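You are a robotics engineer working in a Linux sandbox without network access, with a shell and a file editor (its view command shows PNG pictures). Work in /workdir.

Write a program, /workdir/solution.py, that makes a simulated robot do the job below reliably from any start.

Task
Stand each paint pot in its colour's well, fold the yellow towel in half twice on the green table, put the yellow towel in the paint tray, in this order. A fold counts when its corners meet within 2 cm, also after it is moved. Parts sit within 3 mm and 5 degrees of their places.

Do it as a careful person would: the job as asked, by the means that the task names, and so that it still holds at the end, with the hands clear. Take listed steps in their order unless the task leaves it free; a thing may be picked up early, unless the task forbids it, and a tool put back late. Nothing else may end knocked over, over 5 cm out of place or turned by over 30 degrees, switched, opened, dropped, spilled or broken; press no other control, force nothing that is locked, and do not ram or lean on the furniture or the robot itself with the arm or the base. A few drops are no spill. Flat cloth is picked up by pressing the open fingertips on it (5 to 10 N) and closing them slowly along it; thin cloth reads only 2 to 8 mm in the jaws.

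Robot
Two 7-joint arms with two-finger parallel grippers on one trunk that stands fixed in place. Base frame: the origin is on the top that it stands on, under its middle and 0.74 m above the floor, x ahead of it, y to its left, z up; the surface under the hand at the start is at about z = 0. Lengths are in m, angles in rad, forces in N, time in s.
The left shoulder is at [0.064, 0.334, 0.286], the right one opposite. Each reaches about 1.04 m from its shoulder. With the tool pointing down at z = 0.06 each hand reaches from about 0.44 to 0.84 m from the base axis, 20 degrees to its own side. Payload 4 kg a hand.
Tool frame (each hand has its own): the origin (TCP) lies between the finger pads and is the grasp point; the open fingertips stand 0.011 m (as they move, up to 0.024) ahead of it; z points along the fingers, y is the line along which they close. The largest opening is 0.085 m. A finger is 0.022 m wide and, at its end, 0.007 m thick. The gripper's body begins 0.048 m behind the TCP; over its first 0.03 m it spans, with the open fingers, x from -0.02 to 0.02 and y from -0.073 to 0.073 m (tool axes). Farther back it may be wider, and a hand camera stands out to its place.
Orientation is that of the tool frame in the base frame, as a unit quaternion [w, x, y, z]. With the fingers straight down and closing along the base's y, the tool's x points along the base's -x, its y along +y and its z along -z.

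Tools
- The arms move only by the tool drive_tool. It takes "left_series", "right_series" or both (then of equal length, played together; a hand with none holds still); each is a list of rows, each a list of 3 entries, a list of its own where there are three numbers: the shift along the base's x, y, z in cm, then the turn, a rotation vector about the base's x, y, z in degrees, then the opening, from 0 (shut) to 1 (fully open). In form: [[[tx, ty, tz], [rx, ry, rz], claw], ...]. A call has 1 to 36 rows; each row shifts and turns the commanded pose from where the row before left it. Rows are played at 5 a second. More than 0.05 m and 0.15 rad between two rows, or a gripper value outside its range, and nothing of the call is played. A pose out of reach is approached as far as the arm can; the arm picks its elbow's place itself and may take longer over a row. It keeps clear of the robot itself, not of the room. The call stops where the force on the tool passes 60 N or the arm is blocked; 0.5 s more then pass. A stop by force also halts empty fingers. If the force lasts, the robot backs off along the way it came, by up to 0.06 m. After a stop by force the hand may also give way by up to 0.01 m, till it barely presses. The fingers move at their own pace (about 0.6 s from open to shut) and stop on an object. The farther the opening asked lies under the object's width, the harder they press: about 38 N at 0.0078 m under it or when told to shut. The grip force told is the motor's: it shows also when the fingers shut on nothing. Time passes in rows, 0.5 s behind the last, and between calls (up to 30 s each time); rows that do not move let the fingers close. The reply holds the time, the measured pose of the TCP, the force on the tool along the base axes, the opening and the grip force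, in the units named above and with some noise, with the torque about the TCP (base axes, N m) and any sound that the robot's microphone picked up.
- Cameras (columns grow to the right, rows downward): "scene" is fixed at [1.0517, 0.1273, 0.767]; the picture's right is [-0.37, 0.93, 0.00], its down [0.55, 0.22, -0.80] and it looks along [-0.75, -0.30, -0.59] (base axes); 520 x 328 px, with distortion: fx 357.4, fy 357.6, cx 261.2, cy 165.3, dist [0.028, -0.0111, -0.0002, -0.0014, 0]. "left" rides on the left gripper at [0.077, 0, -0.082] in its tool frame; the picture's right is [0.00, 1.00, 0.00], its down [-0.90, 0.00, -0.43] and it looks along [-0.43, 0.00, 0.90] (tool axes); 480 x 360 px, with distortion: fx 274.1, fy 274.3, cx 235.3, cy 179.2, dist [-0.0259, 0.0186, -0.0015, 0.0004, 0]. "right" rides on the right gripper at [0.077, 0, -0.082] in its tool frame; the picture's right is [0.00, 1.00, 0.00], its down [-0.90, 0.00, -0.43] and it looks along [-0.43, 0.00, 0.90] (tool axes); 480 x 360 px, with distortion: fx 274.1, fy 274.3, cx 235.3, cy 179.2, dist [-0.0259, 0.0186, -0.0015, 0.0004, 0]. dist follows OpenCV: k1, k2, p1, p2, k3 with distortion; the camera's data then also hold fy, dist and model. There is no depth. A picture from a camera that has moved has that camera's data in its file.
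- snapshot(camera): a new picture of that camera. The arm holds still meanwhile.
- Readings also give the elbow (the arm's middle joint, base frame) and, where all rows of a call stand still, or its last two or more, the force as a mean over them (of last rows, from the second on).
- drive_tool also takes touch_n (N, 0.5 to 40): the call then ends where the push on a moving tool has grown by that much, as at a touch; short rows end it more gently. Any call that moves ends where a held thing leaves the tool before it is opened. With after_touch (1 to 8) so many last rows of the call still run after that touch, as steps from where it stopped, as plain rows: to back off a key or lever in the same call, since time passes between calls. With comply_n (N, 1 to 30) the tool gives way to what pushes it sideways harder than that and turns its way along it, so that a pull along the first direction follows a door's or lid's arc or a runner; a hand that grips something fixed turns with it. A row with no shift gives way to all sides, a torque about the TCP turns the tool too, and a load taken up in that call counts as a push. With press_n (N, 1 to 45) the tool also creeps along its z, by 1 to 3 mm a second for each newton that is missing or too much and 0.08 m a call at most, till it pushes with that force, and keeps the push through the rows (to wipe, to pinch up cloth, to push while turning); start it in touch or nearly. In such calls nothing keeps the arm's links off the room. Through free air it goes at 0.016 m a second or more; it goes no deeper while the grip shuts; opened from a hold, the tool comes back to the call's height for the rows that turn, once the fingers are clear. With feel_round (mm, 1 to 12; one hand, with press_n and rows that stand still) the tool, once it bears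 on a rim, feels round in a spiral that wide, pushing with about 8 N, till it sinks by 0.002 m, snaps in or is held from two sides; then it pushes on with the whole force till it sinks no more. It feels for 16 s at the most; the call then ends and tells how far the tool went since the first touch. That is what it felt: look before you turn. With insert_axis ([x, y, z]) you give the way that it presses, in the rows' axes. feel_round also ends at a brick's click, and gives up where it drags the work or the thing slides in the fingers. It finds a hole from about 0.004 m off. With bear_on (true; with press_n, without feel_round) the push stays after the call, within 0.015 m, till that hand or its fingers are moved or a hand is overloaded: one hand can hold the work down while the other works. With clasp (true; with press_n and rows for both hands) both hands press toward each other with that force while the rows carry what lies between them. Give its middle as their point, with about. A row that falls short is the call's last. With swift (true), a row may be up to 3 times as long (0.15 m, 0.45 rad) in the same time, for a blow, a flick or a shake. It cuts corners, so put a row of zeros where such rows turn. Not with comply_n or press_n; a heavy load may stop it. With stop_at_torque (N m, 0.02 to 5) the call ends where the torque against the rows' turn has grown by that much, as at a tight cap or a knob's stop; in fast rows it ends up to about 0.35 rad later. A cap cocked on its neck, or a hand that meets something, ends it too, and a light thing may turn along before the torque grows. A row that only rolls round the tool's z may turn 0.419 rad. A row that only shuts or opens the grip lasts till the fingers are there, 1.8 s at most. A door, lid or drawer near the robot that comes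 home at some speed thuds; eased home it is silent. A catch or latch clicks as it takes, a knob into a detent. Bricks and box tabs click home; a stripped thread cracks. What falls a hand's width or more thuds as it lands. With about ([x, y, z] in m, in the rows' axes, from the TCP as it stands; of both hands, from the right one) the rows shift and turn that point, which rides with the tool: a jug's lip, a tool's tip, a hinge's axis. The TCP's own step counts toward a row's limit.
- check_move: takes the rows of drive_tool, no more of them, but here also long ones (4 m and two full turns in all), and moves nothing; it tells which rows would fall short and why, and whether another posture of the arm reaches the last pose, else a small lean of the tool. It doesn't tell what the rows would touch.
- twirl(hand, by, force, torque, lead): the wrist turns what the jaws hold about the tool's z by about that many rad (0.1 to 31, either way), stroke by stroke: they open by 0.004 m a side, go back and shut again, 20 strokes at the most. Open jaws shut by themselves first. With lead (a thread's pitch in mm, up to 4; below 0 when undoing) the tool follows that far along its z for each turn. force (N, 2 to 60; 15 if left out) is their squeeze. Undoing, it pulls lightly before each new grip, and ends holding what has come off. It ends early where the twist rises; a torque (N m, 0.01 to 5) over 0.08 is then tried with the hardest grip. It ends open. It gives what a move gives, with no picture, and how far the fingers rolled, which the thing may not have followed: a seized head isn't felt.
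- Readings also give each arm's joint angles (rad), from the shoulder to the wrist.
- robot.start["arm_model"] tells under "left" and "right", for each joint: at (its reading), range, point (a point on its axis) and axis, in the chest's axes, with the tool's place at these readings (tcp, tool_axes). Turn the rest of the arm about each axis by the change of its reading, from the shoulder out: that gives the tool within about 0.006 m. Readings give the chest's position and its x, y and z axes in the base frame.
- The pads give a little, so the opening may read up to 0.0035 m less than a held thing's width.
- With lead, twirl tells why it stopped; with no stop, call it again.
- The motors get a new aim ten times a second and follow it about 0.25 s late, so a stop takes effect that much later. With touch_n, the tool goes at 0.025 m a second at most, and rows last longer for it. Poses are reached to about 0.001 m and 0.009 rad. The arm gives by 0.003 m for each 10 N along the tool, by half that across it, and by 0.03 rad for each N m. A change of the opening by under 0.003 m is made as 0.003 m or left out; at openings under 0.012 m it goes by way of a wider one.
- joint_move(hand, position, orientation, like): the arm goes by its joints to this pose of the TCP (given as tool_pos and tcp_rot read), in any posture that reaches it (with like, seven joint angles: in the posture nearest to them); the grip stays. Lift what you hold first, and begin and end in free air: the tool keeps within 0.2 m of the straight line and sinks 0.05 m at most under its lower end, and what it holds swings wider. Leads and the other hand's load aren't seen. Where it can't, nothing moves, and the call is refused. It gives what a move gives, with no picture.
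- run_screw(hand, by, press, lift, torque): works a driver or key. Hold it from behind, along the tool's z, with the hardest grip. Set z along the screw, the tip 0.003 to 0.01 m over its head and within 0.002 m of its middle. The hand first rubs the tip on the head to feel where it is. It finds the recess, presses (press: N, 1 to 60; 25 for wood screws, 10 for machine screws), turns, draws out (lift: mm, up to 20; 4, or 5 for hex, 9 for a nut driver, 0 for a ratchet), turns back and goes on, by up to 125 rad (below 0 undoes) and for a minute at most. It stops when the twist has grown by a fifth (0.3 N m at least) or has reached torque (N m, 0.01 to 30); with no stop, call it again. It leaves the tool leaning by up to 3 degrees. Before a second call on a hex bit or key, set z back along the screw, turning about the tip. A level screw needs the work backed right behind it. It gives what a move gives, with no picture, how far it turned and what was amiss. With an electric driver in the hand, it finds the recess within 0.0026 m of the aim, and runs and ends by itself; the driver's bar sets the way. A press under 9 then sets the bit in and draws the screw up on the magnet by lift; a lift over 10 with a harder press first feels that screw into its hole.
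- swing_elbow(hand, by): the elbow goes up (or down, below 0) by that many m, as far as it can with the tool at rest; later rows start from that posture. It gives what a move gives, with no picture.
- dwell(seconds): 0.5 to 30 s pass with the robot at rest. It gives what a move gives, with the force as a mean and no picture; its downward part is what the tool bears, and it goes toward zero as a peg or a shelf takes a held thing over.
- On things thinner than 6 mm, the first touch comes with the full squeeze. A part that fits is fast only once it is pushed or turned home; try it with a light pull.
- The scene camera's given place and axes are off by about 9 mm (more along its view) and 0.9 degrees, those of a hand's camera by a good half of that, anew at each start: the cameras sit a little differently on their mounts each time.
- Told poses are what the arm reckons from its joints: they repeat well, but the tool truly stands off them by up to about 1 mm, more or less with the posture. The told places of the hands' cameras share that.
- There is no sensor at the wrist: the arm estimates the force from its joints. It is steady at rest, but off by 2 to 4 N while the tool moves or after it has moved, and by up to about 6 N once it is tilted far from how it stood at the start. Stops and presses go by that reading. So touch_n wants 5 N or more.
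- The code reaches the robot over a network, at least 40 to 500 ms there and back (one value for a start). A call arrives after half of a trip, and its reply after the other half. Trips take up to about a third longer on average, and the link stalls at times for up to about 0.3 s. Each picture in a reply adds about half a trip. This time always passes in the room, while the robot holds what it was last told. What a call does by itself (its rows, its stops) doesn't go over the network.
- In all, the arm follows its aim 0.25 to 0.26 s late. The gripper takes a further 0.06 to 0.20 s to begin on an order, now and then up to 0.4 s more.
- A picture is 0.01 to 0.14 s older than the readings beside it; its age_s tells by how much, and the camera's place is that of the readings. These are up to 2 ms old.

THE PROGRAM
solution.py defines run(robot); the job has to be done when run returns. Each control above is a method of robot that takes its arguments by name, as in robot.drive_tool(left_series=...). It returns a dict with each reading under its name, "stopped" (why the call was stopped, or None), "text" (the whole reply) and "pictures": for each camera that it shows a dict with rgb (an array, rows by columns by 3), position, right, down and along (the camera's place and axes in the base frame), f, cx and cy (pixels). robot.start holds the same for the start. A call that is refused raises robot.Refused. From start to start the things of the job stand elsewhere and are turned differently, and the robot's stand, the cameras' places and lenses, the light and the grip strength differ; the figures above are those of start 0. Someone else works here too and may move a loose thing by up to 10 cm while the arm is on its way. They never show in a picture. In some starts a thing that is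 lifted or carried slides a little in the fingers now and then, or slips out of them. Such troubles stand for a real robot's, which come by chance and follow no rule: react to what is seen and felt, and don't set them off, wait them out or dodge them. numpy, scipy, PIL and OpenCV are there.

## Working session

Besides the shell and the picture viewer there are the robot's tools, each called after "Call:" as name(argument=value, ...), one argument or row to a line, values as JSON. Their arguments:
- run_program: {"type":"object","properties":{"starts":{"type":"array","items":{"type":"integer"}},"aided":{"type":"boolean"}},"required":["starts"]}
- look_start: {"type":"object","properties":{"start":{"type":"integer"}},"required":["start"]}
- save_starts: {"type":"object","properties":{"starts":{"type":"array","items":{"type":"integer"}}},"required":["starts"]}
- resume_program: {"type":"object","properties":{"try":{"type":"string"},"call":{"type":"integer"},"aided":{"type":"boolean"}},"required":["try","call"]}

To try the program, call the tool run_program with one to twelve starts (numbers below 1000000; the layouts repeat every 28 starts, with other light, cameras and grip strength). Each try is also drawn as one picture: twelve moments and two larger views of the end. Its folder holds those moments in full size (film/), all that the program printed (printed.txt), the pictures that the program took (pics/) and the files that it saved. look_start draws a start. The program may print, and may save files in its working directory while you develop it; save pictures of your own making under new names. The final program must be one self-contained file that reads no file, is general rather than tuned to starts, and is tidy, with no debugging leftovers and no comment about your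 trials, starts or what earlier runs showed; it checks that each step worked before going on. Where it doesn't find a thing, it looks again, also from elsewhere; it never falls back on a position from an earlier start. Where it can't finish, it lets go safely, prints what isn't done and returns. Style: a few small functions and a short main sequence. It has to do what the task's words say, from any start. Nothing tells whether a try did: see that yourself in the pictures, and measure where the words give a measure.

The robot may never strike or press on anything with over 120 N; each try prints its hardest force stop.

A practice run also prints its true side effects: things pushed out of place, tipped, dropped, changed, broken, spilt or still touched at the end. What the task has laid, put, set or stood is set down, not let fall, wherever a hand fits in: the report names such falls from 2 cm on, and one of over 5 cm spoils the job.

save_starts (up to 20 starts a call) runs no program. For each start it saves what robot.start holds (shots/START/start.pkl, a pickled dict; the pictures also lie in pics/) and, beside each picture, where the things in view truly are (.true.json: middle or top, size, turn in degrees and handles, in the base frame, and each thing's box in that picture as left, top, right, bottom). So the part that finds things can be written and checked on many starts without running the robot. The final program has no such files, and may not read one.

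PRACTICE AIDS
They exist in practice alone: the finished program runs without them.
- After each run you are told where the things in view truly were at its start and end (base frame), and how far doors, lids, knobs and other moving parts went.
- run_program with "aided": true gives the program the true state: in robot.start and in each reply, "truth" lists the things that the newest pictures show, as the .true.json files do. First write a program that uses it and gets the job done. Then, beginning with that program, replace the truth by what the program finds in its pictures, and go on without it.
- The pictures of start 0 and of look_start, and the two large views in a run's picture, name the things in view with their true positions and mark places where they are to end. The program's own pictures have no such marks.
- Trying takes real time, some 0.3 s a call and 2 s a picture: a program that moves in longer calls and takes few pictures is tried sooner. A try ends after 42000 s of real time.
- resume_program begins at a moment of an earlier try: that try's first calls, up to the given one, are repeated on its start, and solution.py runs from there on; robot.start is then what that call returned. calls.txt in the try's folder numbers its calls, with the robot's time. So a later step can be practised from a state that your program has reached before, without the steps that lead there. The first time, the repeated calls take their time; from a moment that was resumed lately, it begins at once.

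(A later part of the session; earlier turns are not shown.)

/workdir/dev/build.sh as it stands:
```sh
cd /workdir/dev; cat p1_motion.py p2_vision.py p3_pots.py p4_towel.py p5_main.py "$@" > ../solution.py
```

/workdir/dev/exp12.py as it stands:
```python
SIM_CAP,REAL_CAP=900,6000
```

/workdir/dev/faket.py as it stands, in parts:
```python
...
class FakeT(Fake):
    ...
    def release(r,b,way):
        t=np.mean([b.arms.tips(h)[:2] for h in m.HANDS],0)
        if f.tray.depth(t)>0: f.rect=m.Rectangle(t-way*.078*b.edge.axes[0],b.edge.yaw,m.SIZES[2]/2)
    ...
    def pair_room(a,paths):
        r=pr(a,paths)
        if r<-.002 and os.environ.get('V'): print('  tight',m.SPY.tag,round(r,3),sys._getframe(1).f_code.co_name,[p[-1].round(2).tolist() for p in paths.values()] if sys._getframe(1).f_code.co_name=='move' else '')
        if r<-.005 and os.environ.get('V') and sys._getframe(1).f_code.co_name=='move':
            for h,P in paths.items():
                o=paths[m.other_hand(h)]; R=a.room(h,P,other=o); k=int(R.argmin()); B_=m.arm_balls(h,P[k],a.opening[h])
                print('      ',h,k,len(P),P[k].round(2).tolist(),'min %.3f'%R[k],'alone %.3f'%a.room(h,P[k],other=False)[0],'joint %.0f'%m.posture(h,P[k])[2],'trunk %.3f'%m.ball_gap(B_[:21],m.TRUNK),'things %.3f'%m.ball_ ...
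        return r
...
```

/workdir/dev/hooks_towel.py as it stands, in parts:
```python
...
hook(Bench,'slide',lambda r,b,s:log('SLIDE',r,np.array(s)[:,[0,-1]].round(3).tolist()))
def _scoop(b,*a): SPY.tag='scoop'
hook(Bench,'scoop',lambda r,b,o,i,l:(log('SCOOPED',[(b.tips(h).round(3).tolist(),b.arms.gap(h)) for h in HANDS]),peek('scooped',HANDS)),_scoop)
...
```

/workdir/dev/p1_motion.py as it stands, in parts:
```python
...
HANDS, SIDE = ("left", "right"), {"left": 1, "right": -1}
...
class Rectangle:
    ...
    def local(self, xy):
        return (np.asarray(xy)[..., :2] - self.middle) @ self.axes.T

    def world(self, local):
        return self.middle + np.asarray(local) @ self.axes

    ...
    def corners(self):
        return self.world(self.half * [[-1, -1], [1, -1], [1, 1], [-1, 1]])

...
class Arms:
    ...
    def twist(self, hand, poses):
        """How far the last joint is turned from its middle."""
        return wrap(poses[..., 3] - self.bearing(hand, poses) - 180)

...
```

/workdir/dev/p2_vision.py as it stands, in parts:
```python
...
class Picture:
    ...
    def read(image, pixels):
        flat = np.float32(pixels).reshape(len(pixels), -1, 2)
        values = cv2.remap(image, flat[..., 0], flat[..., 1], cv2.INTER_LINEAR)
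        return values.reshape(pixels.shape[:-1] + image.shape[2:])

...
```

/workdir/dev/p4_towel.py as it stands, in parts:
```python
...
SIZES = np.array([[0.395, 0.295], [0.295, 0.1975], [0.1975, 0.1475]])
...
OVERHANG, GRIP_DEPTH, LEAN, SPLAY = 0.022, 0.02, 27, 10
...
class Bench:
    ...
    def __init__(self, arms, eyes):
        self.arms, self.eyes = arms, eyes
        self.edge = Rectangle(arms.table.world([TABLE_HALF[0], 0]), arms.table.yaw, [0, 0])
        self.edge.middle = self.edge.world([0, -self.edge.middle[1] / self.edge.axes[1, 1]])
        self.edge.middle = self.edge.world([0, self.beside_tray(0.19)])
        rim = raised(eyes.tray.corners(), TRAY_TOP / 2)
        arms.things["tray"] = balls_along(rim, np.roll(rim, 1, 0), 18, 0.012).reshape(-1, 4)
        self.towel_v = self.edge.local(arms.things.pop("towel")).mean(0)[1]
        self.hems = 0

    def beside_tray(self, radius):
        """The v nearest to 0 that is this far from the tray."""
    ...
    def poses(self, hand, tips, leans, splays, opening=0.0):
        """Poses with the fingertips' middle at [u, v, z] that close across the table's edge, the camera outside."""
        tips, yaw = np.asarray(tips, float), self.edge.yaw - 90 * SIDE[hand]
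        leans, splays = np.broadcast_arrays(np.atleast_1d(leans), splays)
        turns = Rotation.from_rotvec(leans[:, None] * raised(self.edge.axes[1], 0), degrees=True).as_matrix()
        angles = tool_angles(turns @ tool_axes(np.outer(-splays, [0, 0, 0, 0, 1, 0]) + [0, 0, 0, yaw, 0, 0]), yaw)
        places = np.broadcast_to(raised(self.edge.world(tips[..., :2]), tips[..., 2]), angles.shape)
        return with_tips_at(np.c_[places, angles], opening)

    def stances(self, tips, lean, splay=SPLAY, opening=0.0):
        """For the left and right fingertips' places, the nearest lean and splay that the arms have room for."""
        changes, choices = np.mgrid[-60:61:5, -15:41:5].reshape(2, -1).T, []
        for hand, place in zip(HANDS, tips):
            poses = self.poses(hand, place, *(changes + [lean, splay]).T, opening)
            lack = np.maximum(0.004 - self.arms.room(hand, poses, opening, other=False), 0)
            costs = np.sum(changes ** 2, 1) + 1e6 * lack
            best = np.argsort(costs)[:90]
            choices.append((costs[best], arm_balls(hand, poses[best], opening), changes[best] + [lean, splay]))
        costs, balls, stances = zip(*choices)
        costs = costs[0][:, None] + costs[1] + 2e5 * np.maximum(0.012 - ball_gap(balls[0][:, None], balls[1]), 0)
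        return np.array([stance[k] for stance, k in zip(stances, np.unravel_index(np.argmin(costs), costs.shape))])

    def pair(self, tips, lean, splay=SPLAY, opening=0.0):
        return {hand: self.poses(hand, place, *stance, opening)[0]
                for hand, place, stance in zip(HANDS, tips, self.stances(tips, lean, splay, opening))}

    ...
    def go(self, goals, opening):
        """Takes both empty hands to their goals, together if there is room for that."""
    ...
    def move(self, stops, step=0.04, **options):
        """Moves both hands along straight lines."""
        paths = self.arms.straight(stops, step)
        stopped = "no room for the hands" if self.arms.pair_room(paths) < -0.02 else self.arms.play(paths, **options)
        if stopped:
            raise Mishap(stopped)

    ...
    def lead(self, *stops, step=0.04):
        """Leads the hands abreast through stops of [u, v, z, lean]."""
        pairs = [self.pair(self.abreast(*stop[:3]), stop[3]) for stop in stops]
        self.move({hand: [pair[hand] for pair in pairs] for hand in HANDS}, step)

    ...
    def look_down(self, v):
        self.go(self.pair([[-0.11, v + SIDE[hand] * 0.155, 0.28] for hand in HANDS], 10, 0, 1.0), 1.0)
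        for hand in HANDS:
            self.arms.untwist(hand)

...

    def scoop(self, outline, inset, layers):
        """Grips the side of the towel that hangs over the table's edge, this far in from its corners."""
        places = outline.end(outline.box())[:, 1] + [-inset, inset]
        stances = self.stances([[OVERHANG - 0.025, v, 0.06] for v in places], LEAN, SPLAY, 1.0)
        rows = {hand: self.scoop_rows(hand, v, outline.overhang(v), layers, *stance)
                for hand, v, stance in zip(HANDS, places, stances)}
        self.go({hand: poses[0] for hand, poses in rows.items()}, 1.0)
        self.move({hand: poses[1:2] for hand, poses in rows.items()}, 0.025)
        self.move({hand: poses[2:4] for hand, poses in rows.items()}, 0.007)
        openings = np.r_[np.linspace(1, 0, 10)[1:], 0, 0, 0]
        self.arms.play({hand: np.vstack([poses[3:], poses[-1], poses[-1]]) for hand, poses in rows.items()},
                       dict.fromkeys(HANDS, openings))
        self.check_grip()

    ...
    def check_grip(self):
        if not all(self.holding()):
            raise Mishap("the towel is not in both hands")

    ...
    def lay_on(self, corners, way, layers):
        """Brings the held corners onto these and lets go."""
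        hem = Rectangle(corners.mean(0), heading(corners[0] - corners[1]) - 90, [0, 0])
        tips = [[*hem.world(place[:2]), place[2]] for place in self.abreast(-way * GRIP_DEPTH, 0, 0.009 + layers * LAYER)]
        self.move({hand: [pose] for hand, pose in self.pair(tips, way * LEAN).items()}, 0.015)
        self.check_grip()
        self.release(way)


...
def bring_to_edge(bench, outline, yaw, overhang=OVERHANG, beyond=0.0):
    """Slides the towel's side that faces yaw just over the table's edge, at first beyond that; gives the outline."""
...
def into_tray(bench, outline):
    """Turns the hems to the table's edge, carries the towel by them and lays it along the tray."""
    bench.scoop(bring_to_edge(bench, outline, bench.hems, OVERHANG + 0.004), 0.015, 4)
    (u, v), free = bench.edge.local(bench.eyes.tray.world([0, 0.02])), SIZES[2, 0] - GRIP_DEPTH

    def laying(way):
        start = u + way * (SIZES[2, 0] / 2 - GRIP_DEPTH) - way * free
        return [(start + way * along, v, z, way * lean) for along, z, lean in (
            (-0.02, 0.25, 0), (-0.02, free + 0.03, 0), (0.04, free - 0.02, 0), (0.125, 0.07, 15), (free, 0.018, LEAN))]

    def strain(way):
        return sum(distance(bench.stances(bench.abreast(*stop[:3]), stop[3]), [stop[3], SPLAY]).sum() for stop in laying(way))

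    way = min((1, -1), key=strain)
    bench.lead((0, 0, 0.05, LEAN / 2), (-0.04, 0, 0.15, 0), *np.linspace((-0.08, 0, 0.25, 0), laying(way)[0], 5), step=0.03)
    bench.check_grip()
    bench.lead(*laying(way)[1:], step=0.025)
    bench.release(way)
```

```bash
cd /workdir; python3 - <<'E'
p='dev/p4_towel.py'; s=open(p).read()
s=s.replace("        self.hems = 0\n\n","        self.hems, self.cameras = 0, dict(SIDE)\n\n")
s=s.replace('''that close across the table's edge, the camera outside."""
        tips, yaw = np.asarray(tips, float), self.edge.yaw - 90 * SIDE[hand]
        leans, splays = np.broadcast_arrays(np.atleast_1d(leans), splays)
''','''that close across the table's edge."""
        tips, yaw = np.asarray(tips, float), self.edge.yaw - 90 * self.cameras[hand]
        leans, tilts = np.broadcast_arrays(np.atleast_1d(leans), -splays * SIDE[hand] * self.cameras[hand])
''').replace("np.outer(-splays, [0, 0, 0, 0, 1, 0])","np.outer(tilts, [0, 0, 0, 0, 1, 0])")
s=s.replace('''    def stances(self''','''    def spare_wrists(self, u, v):
        """Has the cameras outside the hands, but for the one whose last joint would be near its end at [u, v]."""
        self.cameras = dict(SIDE)
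        twists = {hand: abs(self.arms.twist(hand, self.poses(hand, [u, v + SIDE[hand] * 0.08, 0], 0, 0)[0]))
                  for hand in HANDS}
        if max(twists.values()) > 135:
            self.cameras[max(twists, key=twists.get)] *= -1

    def stances(self''')
s=s.replace('''        self.go(self.pair([[-0.11, v + SIDE[hand] * 0.155, 0.28] for hand in HANDS], 10, 0, 1.0), 1.0)
''','''        """Takes the hands over the bench so that each camera looks in from its side."""
        self.cameras = dict(SIDE)
        goals = self.pair([[-0.11, v + SIDE[hand] * 0.155, 0.28] for hand in HANDS], 10, 0, 1.0)
        for hand, goal in goals.items():
            goal[3] += np.clip(self.arms.twist(hand, goal), -140, 140) - self.arms.twist(hand, goal)
        self.go(goals, 1.0)
''')
s=s.replace("self.arms.pair_room(paths) < -0.02 else","self.arms.pair_room(paths) < -0.012 else")
s=s.replace('''    def scoop(self, outline, inset, layers):
        """Grips the side of the towel that hangs over the table's edge, this far in from its corners."""
''','''    def scoop(self, outline, inset, layers, bound_for=(-0.25, 0)):
        """Grips the side of the towel that hangs over the table's edge, this far in from its corners."""
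        self.spare_wrists(*bound_for)
''')
s=s.replace('''    bench.scoop(bring_to_edge(bench, outline, bench.hems, OVERHANG + 0.004), 0.015, 4)
    (u, v), free = bench.edge.local(bench.eyes.tray.world([0, 0.02])), SIZES[2, 0] - GRIP_DEPTH
''','''    (u, v), free = bench.edge.local(bench.eyes.tray.world([0, 0.02])), SIZES[2, 0] - GRIP_DEPTH
    bench.scoop(bring_to_edge(bench, outline, bench.hems, OVERHANG + 0.004), 0.015, 4, (u - 0.1, v))
''')
open(p,'w').write(s)
E
sed -i 's/def _scoop(b,\*a)/def _scoop(b,*a,**k)/; s/lambda r,b,o,i,l:(log(.SCOOPED.,/lambda r,b,o,i,l,*x:(log("SCOOPED",b.cameras,/' dev/hooks_towel.py
sh dev/build.sh devlog.py hooks_pots.py hooks_towel.py exp12.py;(V=1 NOPOTS=1 timeout 500 python3 dev/faket.py 1 6 11 > /tmp/a.txt 2>&1) & (V=1 NOPOTS=1 timeout 500 python3 dev/faket.py 8 12 > /tmp/b.txt 2>&1); wait; cat /tmp/a.txt /tmp/b.txt | grep -v "slide refused" | sed 's/np.float64//g' | cut -c1-170 | awk '!s[$0]++' | head -90; grep -h SCOOPED /tmp/fake_start{1,6,8,11,12}/log.txt | cut -c1-40
```

```text
  stance ahead [-0.164  0.     0.011] (-27, 10) -> [[-27, 10], [-2, 25]]
t=219 spread 247
1 clock 219 pics 47 cpu 37 slides 5 mishaps 0 off [0.1, 0.1, 0.1, 0.2, 0.2, 0.3, 0.3, 0.4, 0.4]
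  stance scoop [0.035 0.    0.375] (0, 10) -> [[-10, 5], [0, 10]]
  tight ahead -0.02 go 
  stance scoop [0.01 0.   0.04] (27, 10) -> [[17, 10], [27, 10]]
  stance scoop [-0.087  0.346  0.25 ] ((0.0), 10) -> [[-5.0, 5.0], [0.0, 20.0]]
  stance scoop [-0.284  0.346  0.018] (-27, 10) -> [[-27, 10], [-22, 20]]
t=247 spread 247
6 clock 247 pics 51 cpu 39 slides 7 mishaps 0 off [0.3, 0.3, 0.3, 0.3, 0.3, 0.3, 0.4, 0.4, 0.4]
  stance ahead [-0.164 -0.001  0.011] (-27, 10) -> [[-27, 10], [3, 10]]
11 clock 219 pics 47 cpu 37 slides 5 mishaps 0 off [0.4, 0.3, 0.2, 0.2, 0.2, 0.3, 0.4, 0.5, 0.7]
  tight draw_over_edge -0.006 go 
  stance ahead [-0.164  0.     0.011] (-27, 10) -> [[-22, 0], [-22, 0]]
  tight ahead -0.013 move [[0.32, 0.09, 0.03, 269.99, 0.0, 22.0], [0.32, -0.09, 0.03, 269.99, 0.0, 22.0]]
       left 4 8 [0.35, 0.09, 0.06, 270.0, -3.75, 13.75] min -0.013 alone -0.013 joint -13 trunk 0.191 things 0.196
       right 4 8 [0.35, -0.09, 0.06, 269.99, 3.75, 13.75] min -0.001 alone -0.001 joint -1 trunk 0.196 things 0.367
  stance scoop [-0.324  0.53   0.25 ] ((0.0), 10) -> [[0.0, 10.0], [5.0, 30.0]]
  stance scoop [-0.324  0.53   0.208] (0, 10) -> [[0, 10], [5, 25]]
  stance scoop [-0.264  0.53   0.158] (0, 10) -> [[0, 10], [0, 25]]
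  stance scoop [-0.179  0.53   0.07 ] (15, 10) -> [[15, 10], [15, 30]]
  stance scoop [-0.127  0.53   0.018] (27, 10) -> [[27, 10], [7, 30]]
t=237 spread 247
8 clock 237 pics 47 cpu 45 slides 5 mishaps 1 off [0.3, 0.3, 0.3, 0.3, 0.2, 0.2, 0.2, 0.2, 0.2]
  stance  [-0.11  -0.019  0.28 ] (10, 0) -> [[10, 0], [20, 5]]
  stance pull_apart [-0.11  -0.065  0.28 ] (10, 0) -> [[10, 0], [20, 0]]
  stance draw_over_edge [-0.11  -0.065  0.28 ] (10, 0) -> [[10, 0], [20, 0]]
  stance bring_to_edge [-0.11  0.    0.28] (10, 0) -> [[10, 0], [20, 5]]
  stance ahead [-0.11   0.001  0.28 ] (10, 0) -> [[10, 0], [20, 5]]
  stance ahead [-0.11  -0.001  0.28 ] (10, 0) -> [[10, 0], [20, 5]]
  stance scoop [-0.263  0.26   0.25 ] ((0.0), 10) -> [[0.0, 10.0], [0.0, 20.0]]
  stance scoop [-0.324  0.346  0.25 ] ((0.0), 10) -> [[0.0, 10.0], [0.0, 35.0]]
  stance scoop [-0.324  0.346  0.208] (0, 10) -> [[0, 10], [5, 30]]
  stance scoop [-0.264  0.346  0.158] (0, 10) -> [[0, 10], [5, 25]]
  stance scoop [-0.179  0.346  0.07 ] (15, 10) -> [[15, 10], [15, 20]]
  stance scoop [-0.127  0.346  0.018] (27, 10) -> [[17, 5], [22, 20]]
t=225 spread 247
12 clock 225 pics 47 cpu 39 slides 5 mishaps 0 off [0.2, 0.2, 0.2, 0.3, 0.4, 0.4, 0.5, 0.6, 0.6]
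SCOOPED {'left': -1, 'right': -1} [([0.0
SCOOPED {'left': -1, 'right': -1} [([0.0
SCOOPED {'left': 1, 'right': 1} [([0.005
SCOOPED {'left': 1, 'right': 1} [([0.005
SCOOPED {'left': 1, 'right': 1} [([0.005
SCOOPED {'left': 1, 'right': 1} [([0.005
SCOOPED {'left': 1, 'right': 1} [([0.005
SCOOPED {'left': 1, 'right': 1} [([0.005
SCOOPED {'left': 1, 'right': 1} [([0.005
SCOOPED {'left': -1, 'right': -1} [([0.0
SCOOPED {'left': -1, 'right': -1} [([0.0
SCOOPED {'left': 1, 'right': 1} [([0.005
SCOOPED {'left': 1, 'right': 1} [([0.005
SCOOPED {'left': 1, 'right': 1} [([0.005
SCOOPED {'left': 1, 'right': 1} [([0.005
```

```bash
cd /workdir; python3 - <<'E'
p='dev/p4_towel.py'; s=open(p).read()
s=s.replace("self.pair(tips, way * LEAN).items()","self.pair(tips, max(way * LEAN, -4)).items()")
a=s.index("\n    def laying(way):"); 
s=s[:a]+'''    end = u + SIZES[2, 0] / 2 - GRIP_DEPTH
    bench.lead((0, 0, 0.05, LEAN / 2), (-0.04, 0, 0.15, 0),
               *np.linspace((-0.08, 0, 0.25, 0), (end - free - 0.02, v, 0.25, 0), 5), step=0.03)
    bench.check_grip()
    bench.lead((end - free - 0.02, v, free + 0.03, 0), (end - free + 0.04, v, free - 0.02, 0),
               (end - 0.05, v, 0.07, 15), (end, v, 0.018, LEAN), step=0.025)
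    bench.release(1)
'''
open(p,'w').write(s)
E
sh dev/build.sh devlog.py hooks_pots.py hooks_towel.py exp12.py;(V=1 NOPOTS=1 timeout 500 python3 dev/faket.py 1 6 11 > /tmp/a.txt 2>&1) & (V=1 NOPOTS=1 timeout 500 python3 dev/faket.py 8 12 > /tmp/b.txt 2>&1); wait; cat /tmp/a.txt /tmp/b.txt | grep -v "slide refused" | sed 's/np.float64//g' | cut -c1-170 | awk '!s[$0]++' | head -90;  grep -v "^\[" /tmp/fake_start1/log.txt | tail -50 | cut -c1-220
```

```text
t=219 spread 247
1 clock 219 pics 47 cpu 35 slides 5 mishaps 0 off [0.1, 0.1, 0.1, 0.2, 0.2, 0.3, 0.3, 0.4, 0.4]
  stance scoop [0.035 0.    0.375] (0, 10) -> [[-10, 5], [0, 10]]
  tight ahead -0.02 go 
  stance scoop [0.01 0.   0.04] (27, 10) -> [[17, 10], [27, 10]]
  stance scoop [-0.324  0.346  0.25 ] ((0.0), 10) -> [[0.0, 10.0], [0.0, 25.0]]
  stance scoop [-0.324  0.346  0.208] (0, 10) -> [[0, 10], [5, 20]]
  stance scoop [-0.127  0.346  0.018] (27, 10) -> [[17, 5], [27, 15]]
t=245 spread 247
6 clock 245 pics 51 cpu 35 slides 7 mishaps 0 off [0.3, 0.3, 0.3, 0.3, 0.3, 0.3, 0.4, 0.4, 0.4]
t=218 spread 247
11 clock 218 pics 47 cpu 33 slides 5 mishaps 0 off [0.4, 0.3, 0.2, 0.2, 0.2, 0.3, 0.4, 0.5, 0.7]
  tight draw_over_edge -0.006 go 
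  stance scoop [-0.324  0.53   0.25 ] ((0.0), 10) -> [[0.0, 10.0], [5.0, 30.0]]
  stance scoop [-0.324  0.53   0.208] (0, 10) -> [[0, 10], [5, 25]]
  stance scoop [-0.264  0.53   0.158] (0, 10) -> [[0, 10], [0, 25]]
  stance scoop [-0.177  0.53   0.07 ] (15, 10) -> [[15, 10], [15, 30]]
  stance scoop [-0.127  0.53   0.018] (27, 10) -> [[27, 10], [7, 30]]
t=232 spread 247
8 clock 232 pics 47 cpu 44 slides 5 mishaps 0 off [0.3, 0.3, 0.3, 0.3, 0.2, 0.2, 0.2, 0.2, 0.2]
  stance  [-0.11  -0.019  0.28 ] (10, 0) -> [[10, 0], [20, 5]]
  stance pull_apart [-0.11  -0.065  0.28 ] (10, 0) -> [[10, 0], [20, 0]]
  stance draw_over_edge [-0.11  -0.065  0.28 ] (10, 0) -> [[10, 0], [20, 0]]
  stance bring_to_edge [-0.11  0.    0.28] (10, 0) -> [[10, 0], [20, 5]]
  stance ahead [-0.11   0.001  0.28 ] (10, 0) -> [[10, 0], [20, 5]]
  stance ahead [-0.11  -0.001  0.28 ] (10, 0) -> [[10, 0], [20, 5]]
  stance scoop [-0.263  0.26   0.25 ] ((0.0), 10) -> [[0.0, 10.0], [0.0, 20.0]]
  stance scoop [-0.324  0.346  0.25 ] ((0.0), 10) -> [[0.0, 10.0], [0.0, 35.0]]
  stance scoop [-0.324  0.346  0.208] (0, 10) -> [[0, 10], [5, 30]]
  stance scoop [-0.264  0.346  0.158] (0, 10) -> [[0, 10], [5, 25]]
  stance scoop [-0.177  0.346  0.07 ] (15, 10) -> [[15, 10], [15, 20]]
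  stance scoop [-0.127  0.346  0.018] (27, 10) -> [[17, 5], [22, 20]]
t=225 spread 247
12 clock 225 pics 47 cpu 35 slides 5 mishaps 0 off [0.2, 0.2, 0.2, 0.3, 0.4, 0.4, 0.5, 0.6, 0.6]
>> pull_apart [1] 
SLIDE True [[[-0.293, 0.056, 0.0], [-0.29, 0.113, 0.0]], [[-0.201, -0.062, 0.0], [-0.04, -0.243, 0.0]]]
T survey pull_apart t=59 [[-215, -126, 1], [-197, 7, 1], [-326, 91, 1], [-274, -115, 1]] 01 32: 134 212 03 12: 60 154 diag 244 144 top 0.07
OUTLINE share 0.28 box [ -0.164  -0.066 -45.   ] [0.203 0.204] folded False False hems 0 over [-0.067, -0.091] clean 
>> draw_over_edge [] 
SLIDE True [[[-0.224, -0.021, 0.0], [-0.29, 0.015, 0.0]], [[-0.218, -0.117, 0.0], [-0.29, -0.145, 0.0]]]
T survey draw_over_edge t=73 [[-20, -264, 0], [-15, 130, 0], [-310, 134, 0], [-315, -260, 0]] 01 32: 395 395 03 12: 295 295 diag 493 493 top 0
OUTLINE share 1.01 box [-0.165 -0.065 -0.754] [0.299 0.399] folded False False hems 0 over [-0.015, -0.019] clean [(89, True), (-90, True)]
>> bring_to_edge [89.24614715576172] {'beyond': 0.07}
SLIDE True [[[-0.242, 0.014, 0.0], [-0.1, 0.078, -89.246]], [[-0.088, -0.144, 0.0], [-0.256, -0.078, -89.246]]]
T survey bring_to_edge t=90 [[-372, -153, 0], [23, -144, 0], [17, 151, 0], [-378, 142, 0]] 01 32: 395 395 03 12: 295 295 diag 493 493 top 0
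OUTLINE share 1.01 box [-0.177 -0.001  1.317] [0.399 0.3  ] folded False False hems -89 over [0.019, 0.023] clean [(1, True), (-178, True)]
SCOOPED {'left': -1, 'right': -1} [([0.005, 0.122, 0.007], 0.0024), ([0.005, -0.112, 0.007], 0.0024)]
T scooped t=102 [[-372, -153, 0], [23, -144, 0], [17, 151, 0], [-378, 142, 0]] 01 32: 395 395 03 12: 295 295 diag 493 493 top 0
T hang t=107 [[-372, -153, 0], [23, -144, 0], [17, 151, 0], [-378, 142, 0]] 01 32: 395 395 03 12: 295 295 diag 493 493 top 0
AHEAD [[-0.034, 0.148], [-0.036, -0.15]] True tips [[-0.125, 0.117, 0.085], [-0.125, -0.117, 0.085]]
T ahead t=111 [[-234, -148, 0], [-36, -148, 0], [-36, 148, 0], [-234, 148, 0]] 01 32: 197 197 03 12: 295 295 diag 355 355 top 0
T ahead t=111 [[-234, -148, 0], [-36, -148, 0], [-36, 148, 0], [-234, 148, 0]] 01 32: 197 197 03 12: 295 295 diag 355 355 top 0
RELEASE 1 [([-0.054, 0.116, 0.01], 0.0024), ([-0.056, -0.118, 0.01], 0.0024)]
T release t=113 [[-234, -148, 0], [-36, -148, 0], [-36, 148, 0], [-234, 148, 0]] 01 32: 197 197 03 12: 295 295 diag 355 355 top 0
T survey ahead t=122 [[-234, -148, 0], [-36, -148, 0], [-36, 148, 0], [-234, 148, 0]] 01 32: 197 197 03 12: 295 295 diag 355 355 top 0
OUTLINE share 0.51 box [-0.135 -0.     0.   ] [0.2 0.3] folded True False hems 0 over [-0.035, -0.035] clean 
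>> second_fold [] 
>> bring_to_edge [-90] 
SLIDE True [[[-0.057, 0.078, 0.0], [-0.206, 0.078, 90.0]], [[-0.213, -0.078, 0.0], [-0.05, -0.078, 90.0]]]
T survey bring_to_edge t=140 [[19, -112, 0], [26, 86, 0], [-269, 95, 0], [-276, -102, 0]] 01 32: 197 197 03 12: 295 295 diag 355 355 top 0
OUTLINE share 0.51 box [-0.125 -0.008 -1.848] [0.299 0.203] folded True False hems 90 over [0.025, 0.021] clean 
SCOOPED {'left': -1, 'right': -1} [([0.005, 0.071, 0.008], 0.0024), ([0.005, -0.097, 0.008], 0.0024)]
T scooped t=153 [[19, -112, 0], [26, 86, 0], [-269, 95, 0], [-276, -102, 0]] 01 32: 197 197 03 12: 295 295 diag 355 355 top 0
AHEAD [[-0.184, 0.1], [-0.184, -0.1]] True tips [[-0.095, 0.084, 0.08], [-0.095, -0.084, 0.08]]
T ahead t=155 [[-36, -99, 0], [-36, 99, 0], [-184, 99, 0], [-184, -99, 0]] 01 32: 197 197 03 12: 147 147 diag 246 246 top 0
T ahead t=155 [[-36, -99, 0], [-36, 99, 0], [-184, 99, 0], [-184, -99, 0]] 01 32: 197 197 03 12: 147 147 diag 246 246 top 0
RELEASE -1 [([-0.164, 0.084, 0.011], 0.0024), ([-0.164, -0.084, 0.011], 0.0024)]
T release t=157 [[-36, -99, 0], [-36, 99, 0], [-184, 99, 0], [-184, -99, 0]] 01 32: 197 197 03 12: 147 147 diag 246 246 top 0
T survey ahead t=166 [[-36, -99, 0], [-36, 99, 0], [-184, 99, 0], [-184, -99, 0]] 01 32: 197 197 03 12: 147 147 diag 246 246 top 0
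OUTLINE share 0.26 box [-0.11 -0.    0.  ] [0.15  0.202] folded False True hems 90 over [-0.035, -0.035] clean 
>> into_tray [] 
>> bring_to_edge [np.float64(90.0), 0.026] 
SLIDE True [[[-0.165, 0.051, 0.0], [-0.024, 0.055, -90.0]], [[-0.055, -0.051, 0.0], [-0.126, -0.055, -90.0]]]
T survey bring_to_edge t=182 [[-174, -75, 0], [23, -75, 0], [23, 73, 0], [-174, 72, 0]] 01 32: 197 197 03 12: 147 147 diag 246 246 top 0
OUTLINE share 0.26 box [-0.076 -0.001  0.   ] [0.202 0.152] folded False True hems 0 over [0.025, 0.025] clean 
SCOOPED {'left': 1, 'right': 1} [([0.005, 0.059, 0.01], 0.0024), ([0.005, -0.061, 0.011], 0.0024)]
T scooped t=195 [[-174, -75, 0], [23, -75, 0], [23, 73, 0], [-174, 72, 0]] 01 32: 197 197 03 12: 147 147 diag 246 246 top 0
RELEASE 1 [([-0.127, 0.406, 0.018], 0.0024), ([-0.127, 0.286, 0.018], 0.0024)]
T release t=205 [[-304, 272, 0], [-106, 272, 0], [-106, 420, 0], [-304, 420, 0]] 01 32: 198 198 03 12: 148 148 diag 247 247 top 0
>> towel_in_tray [] 
  edges 3 [0.2859 0.1099 0.1218] share 0.74 103
TRAY True [0.2859 0.1099 0.1218]
IN TRAY (np.float64(0.22), array([-0.007,  0.02 ,  0.   ]), array([0.184, 0.148]))
T tray t=213 [[-304, 272, 0], [-106, 272, 0], [-106, 420, 0], [-304, 420, 0]] 01 32: 198 198 03 12: 148 148 diag 247 247 top 0
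```

```bash
cd /workdir; cat > dev/exp12.py <<'E'
SIM_CAP,REAL_CAP=900,6600
OVERHANG=[0.018,0.022,0.027][START//28%3]
bring_to_edge.__defaults__=(OVERHANG,0.0)
E
sh dev/build.sh devlog.py exp12.py hooks_pots.py hooks_towel.py; timeout 500 python3 dev/faket.py 29 | tail
```

```text
t=431 spread 247
29 clock 431 pics 81 cpu 51 slides 7 mishaps 0 off [1.1, 1.2, 1.3, 0.6, 1.2, 1.2, 1.3, 1.1, 0.7]
```

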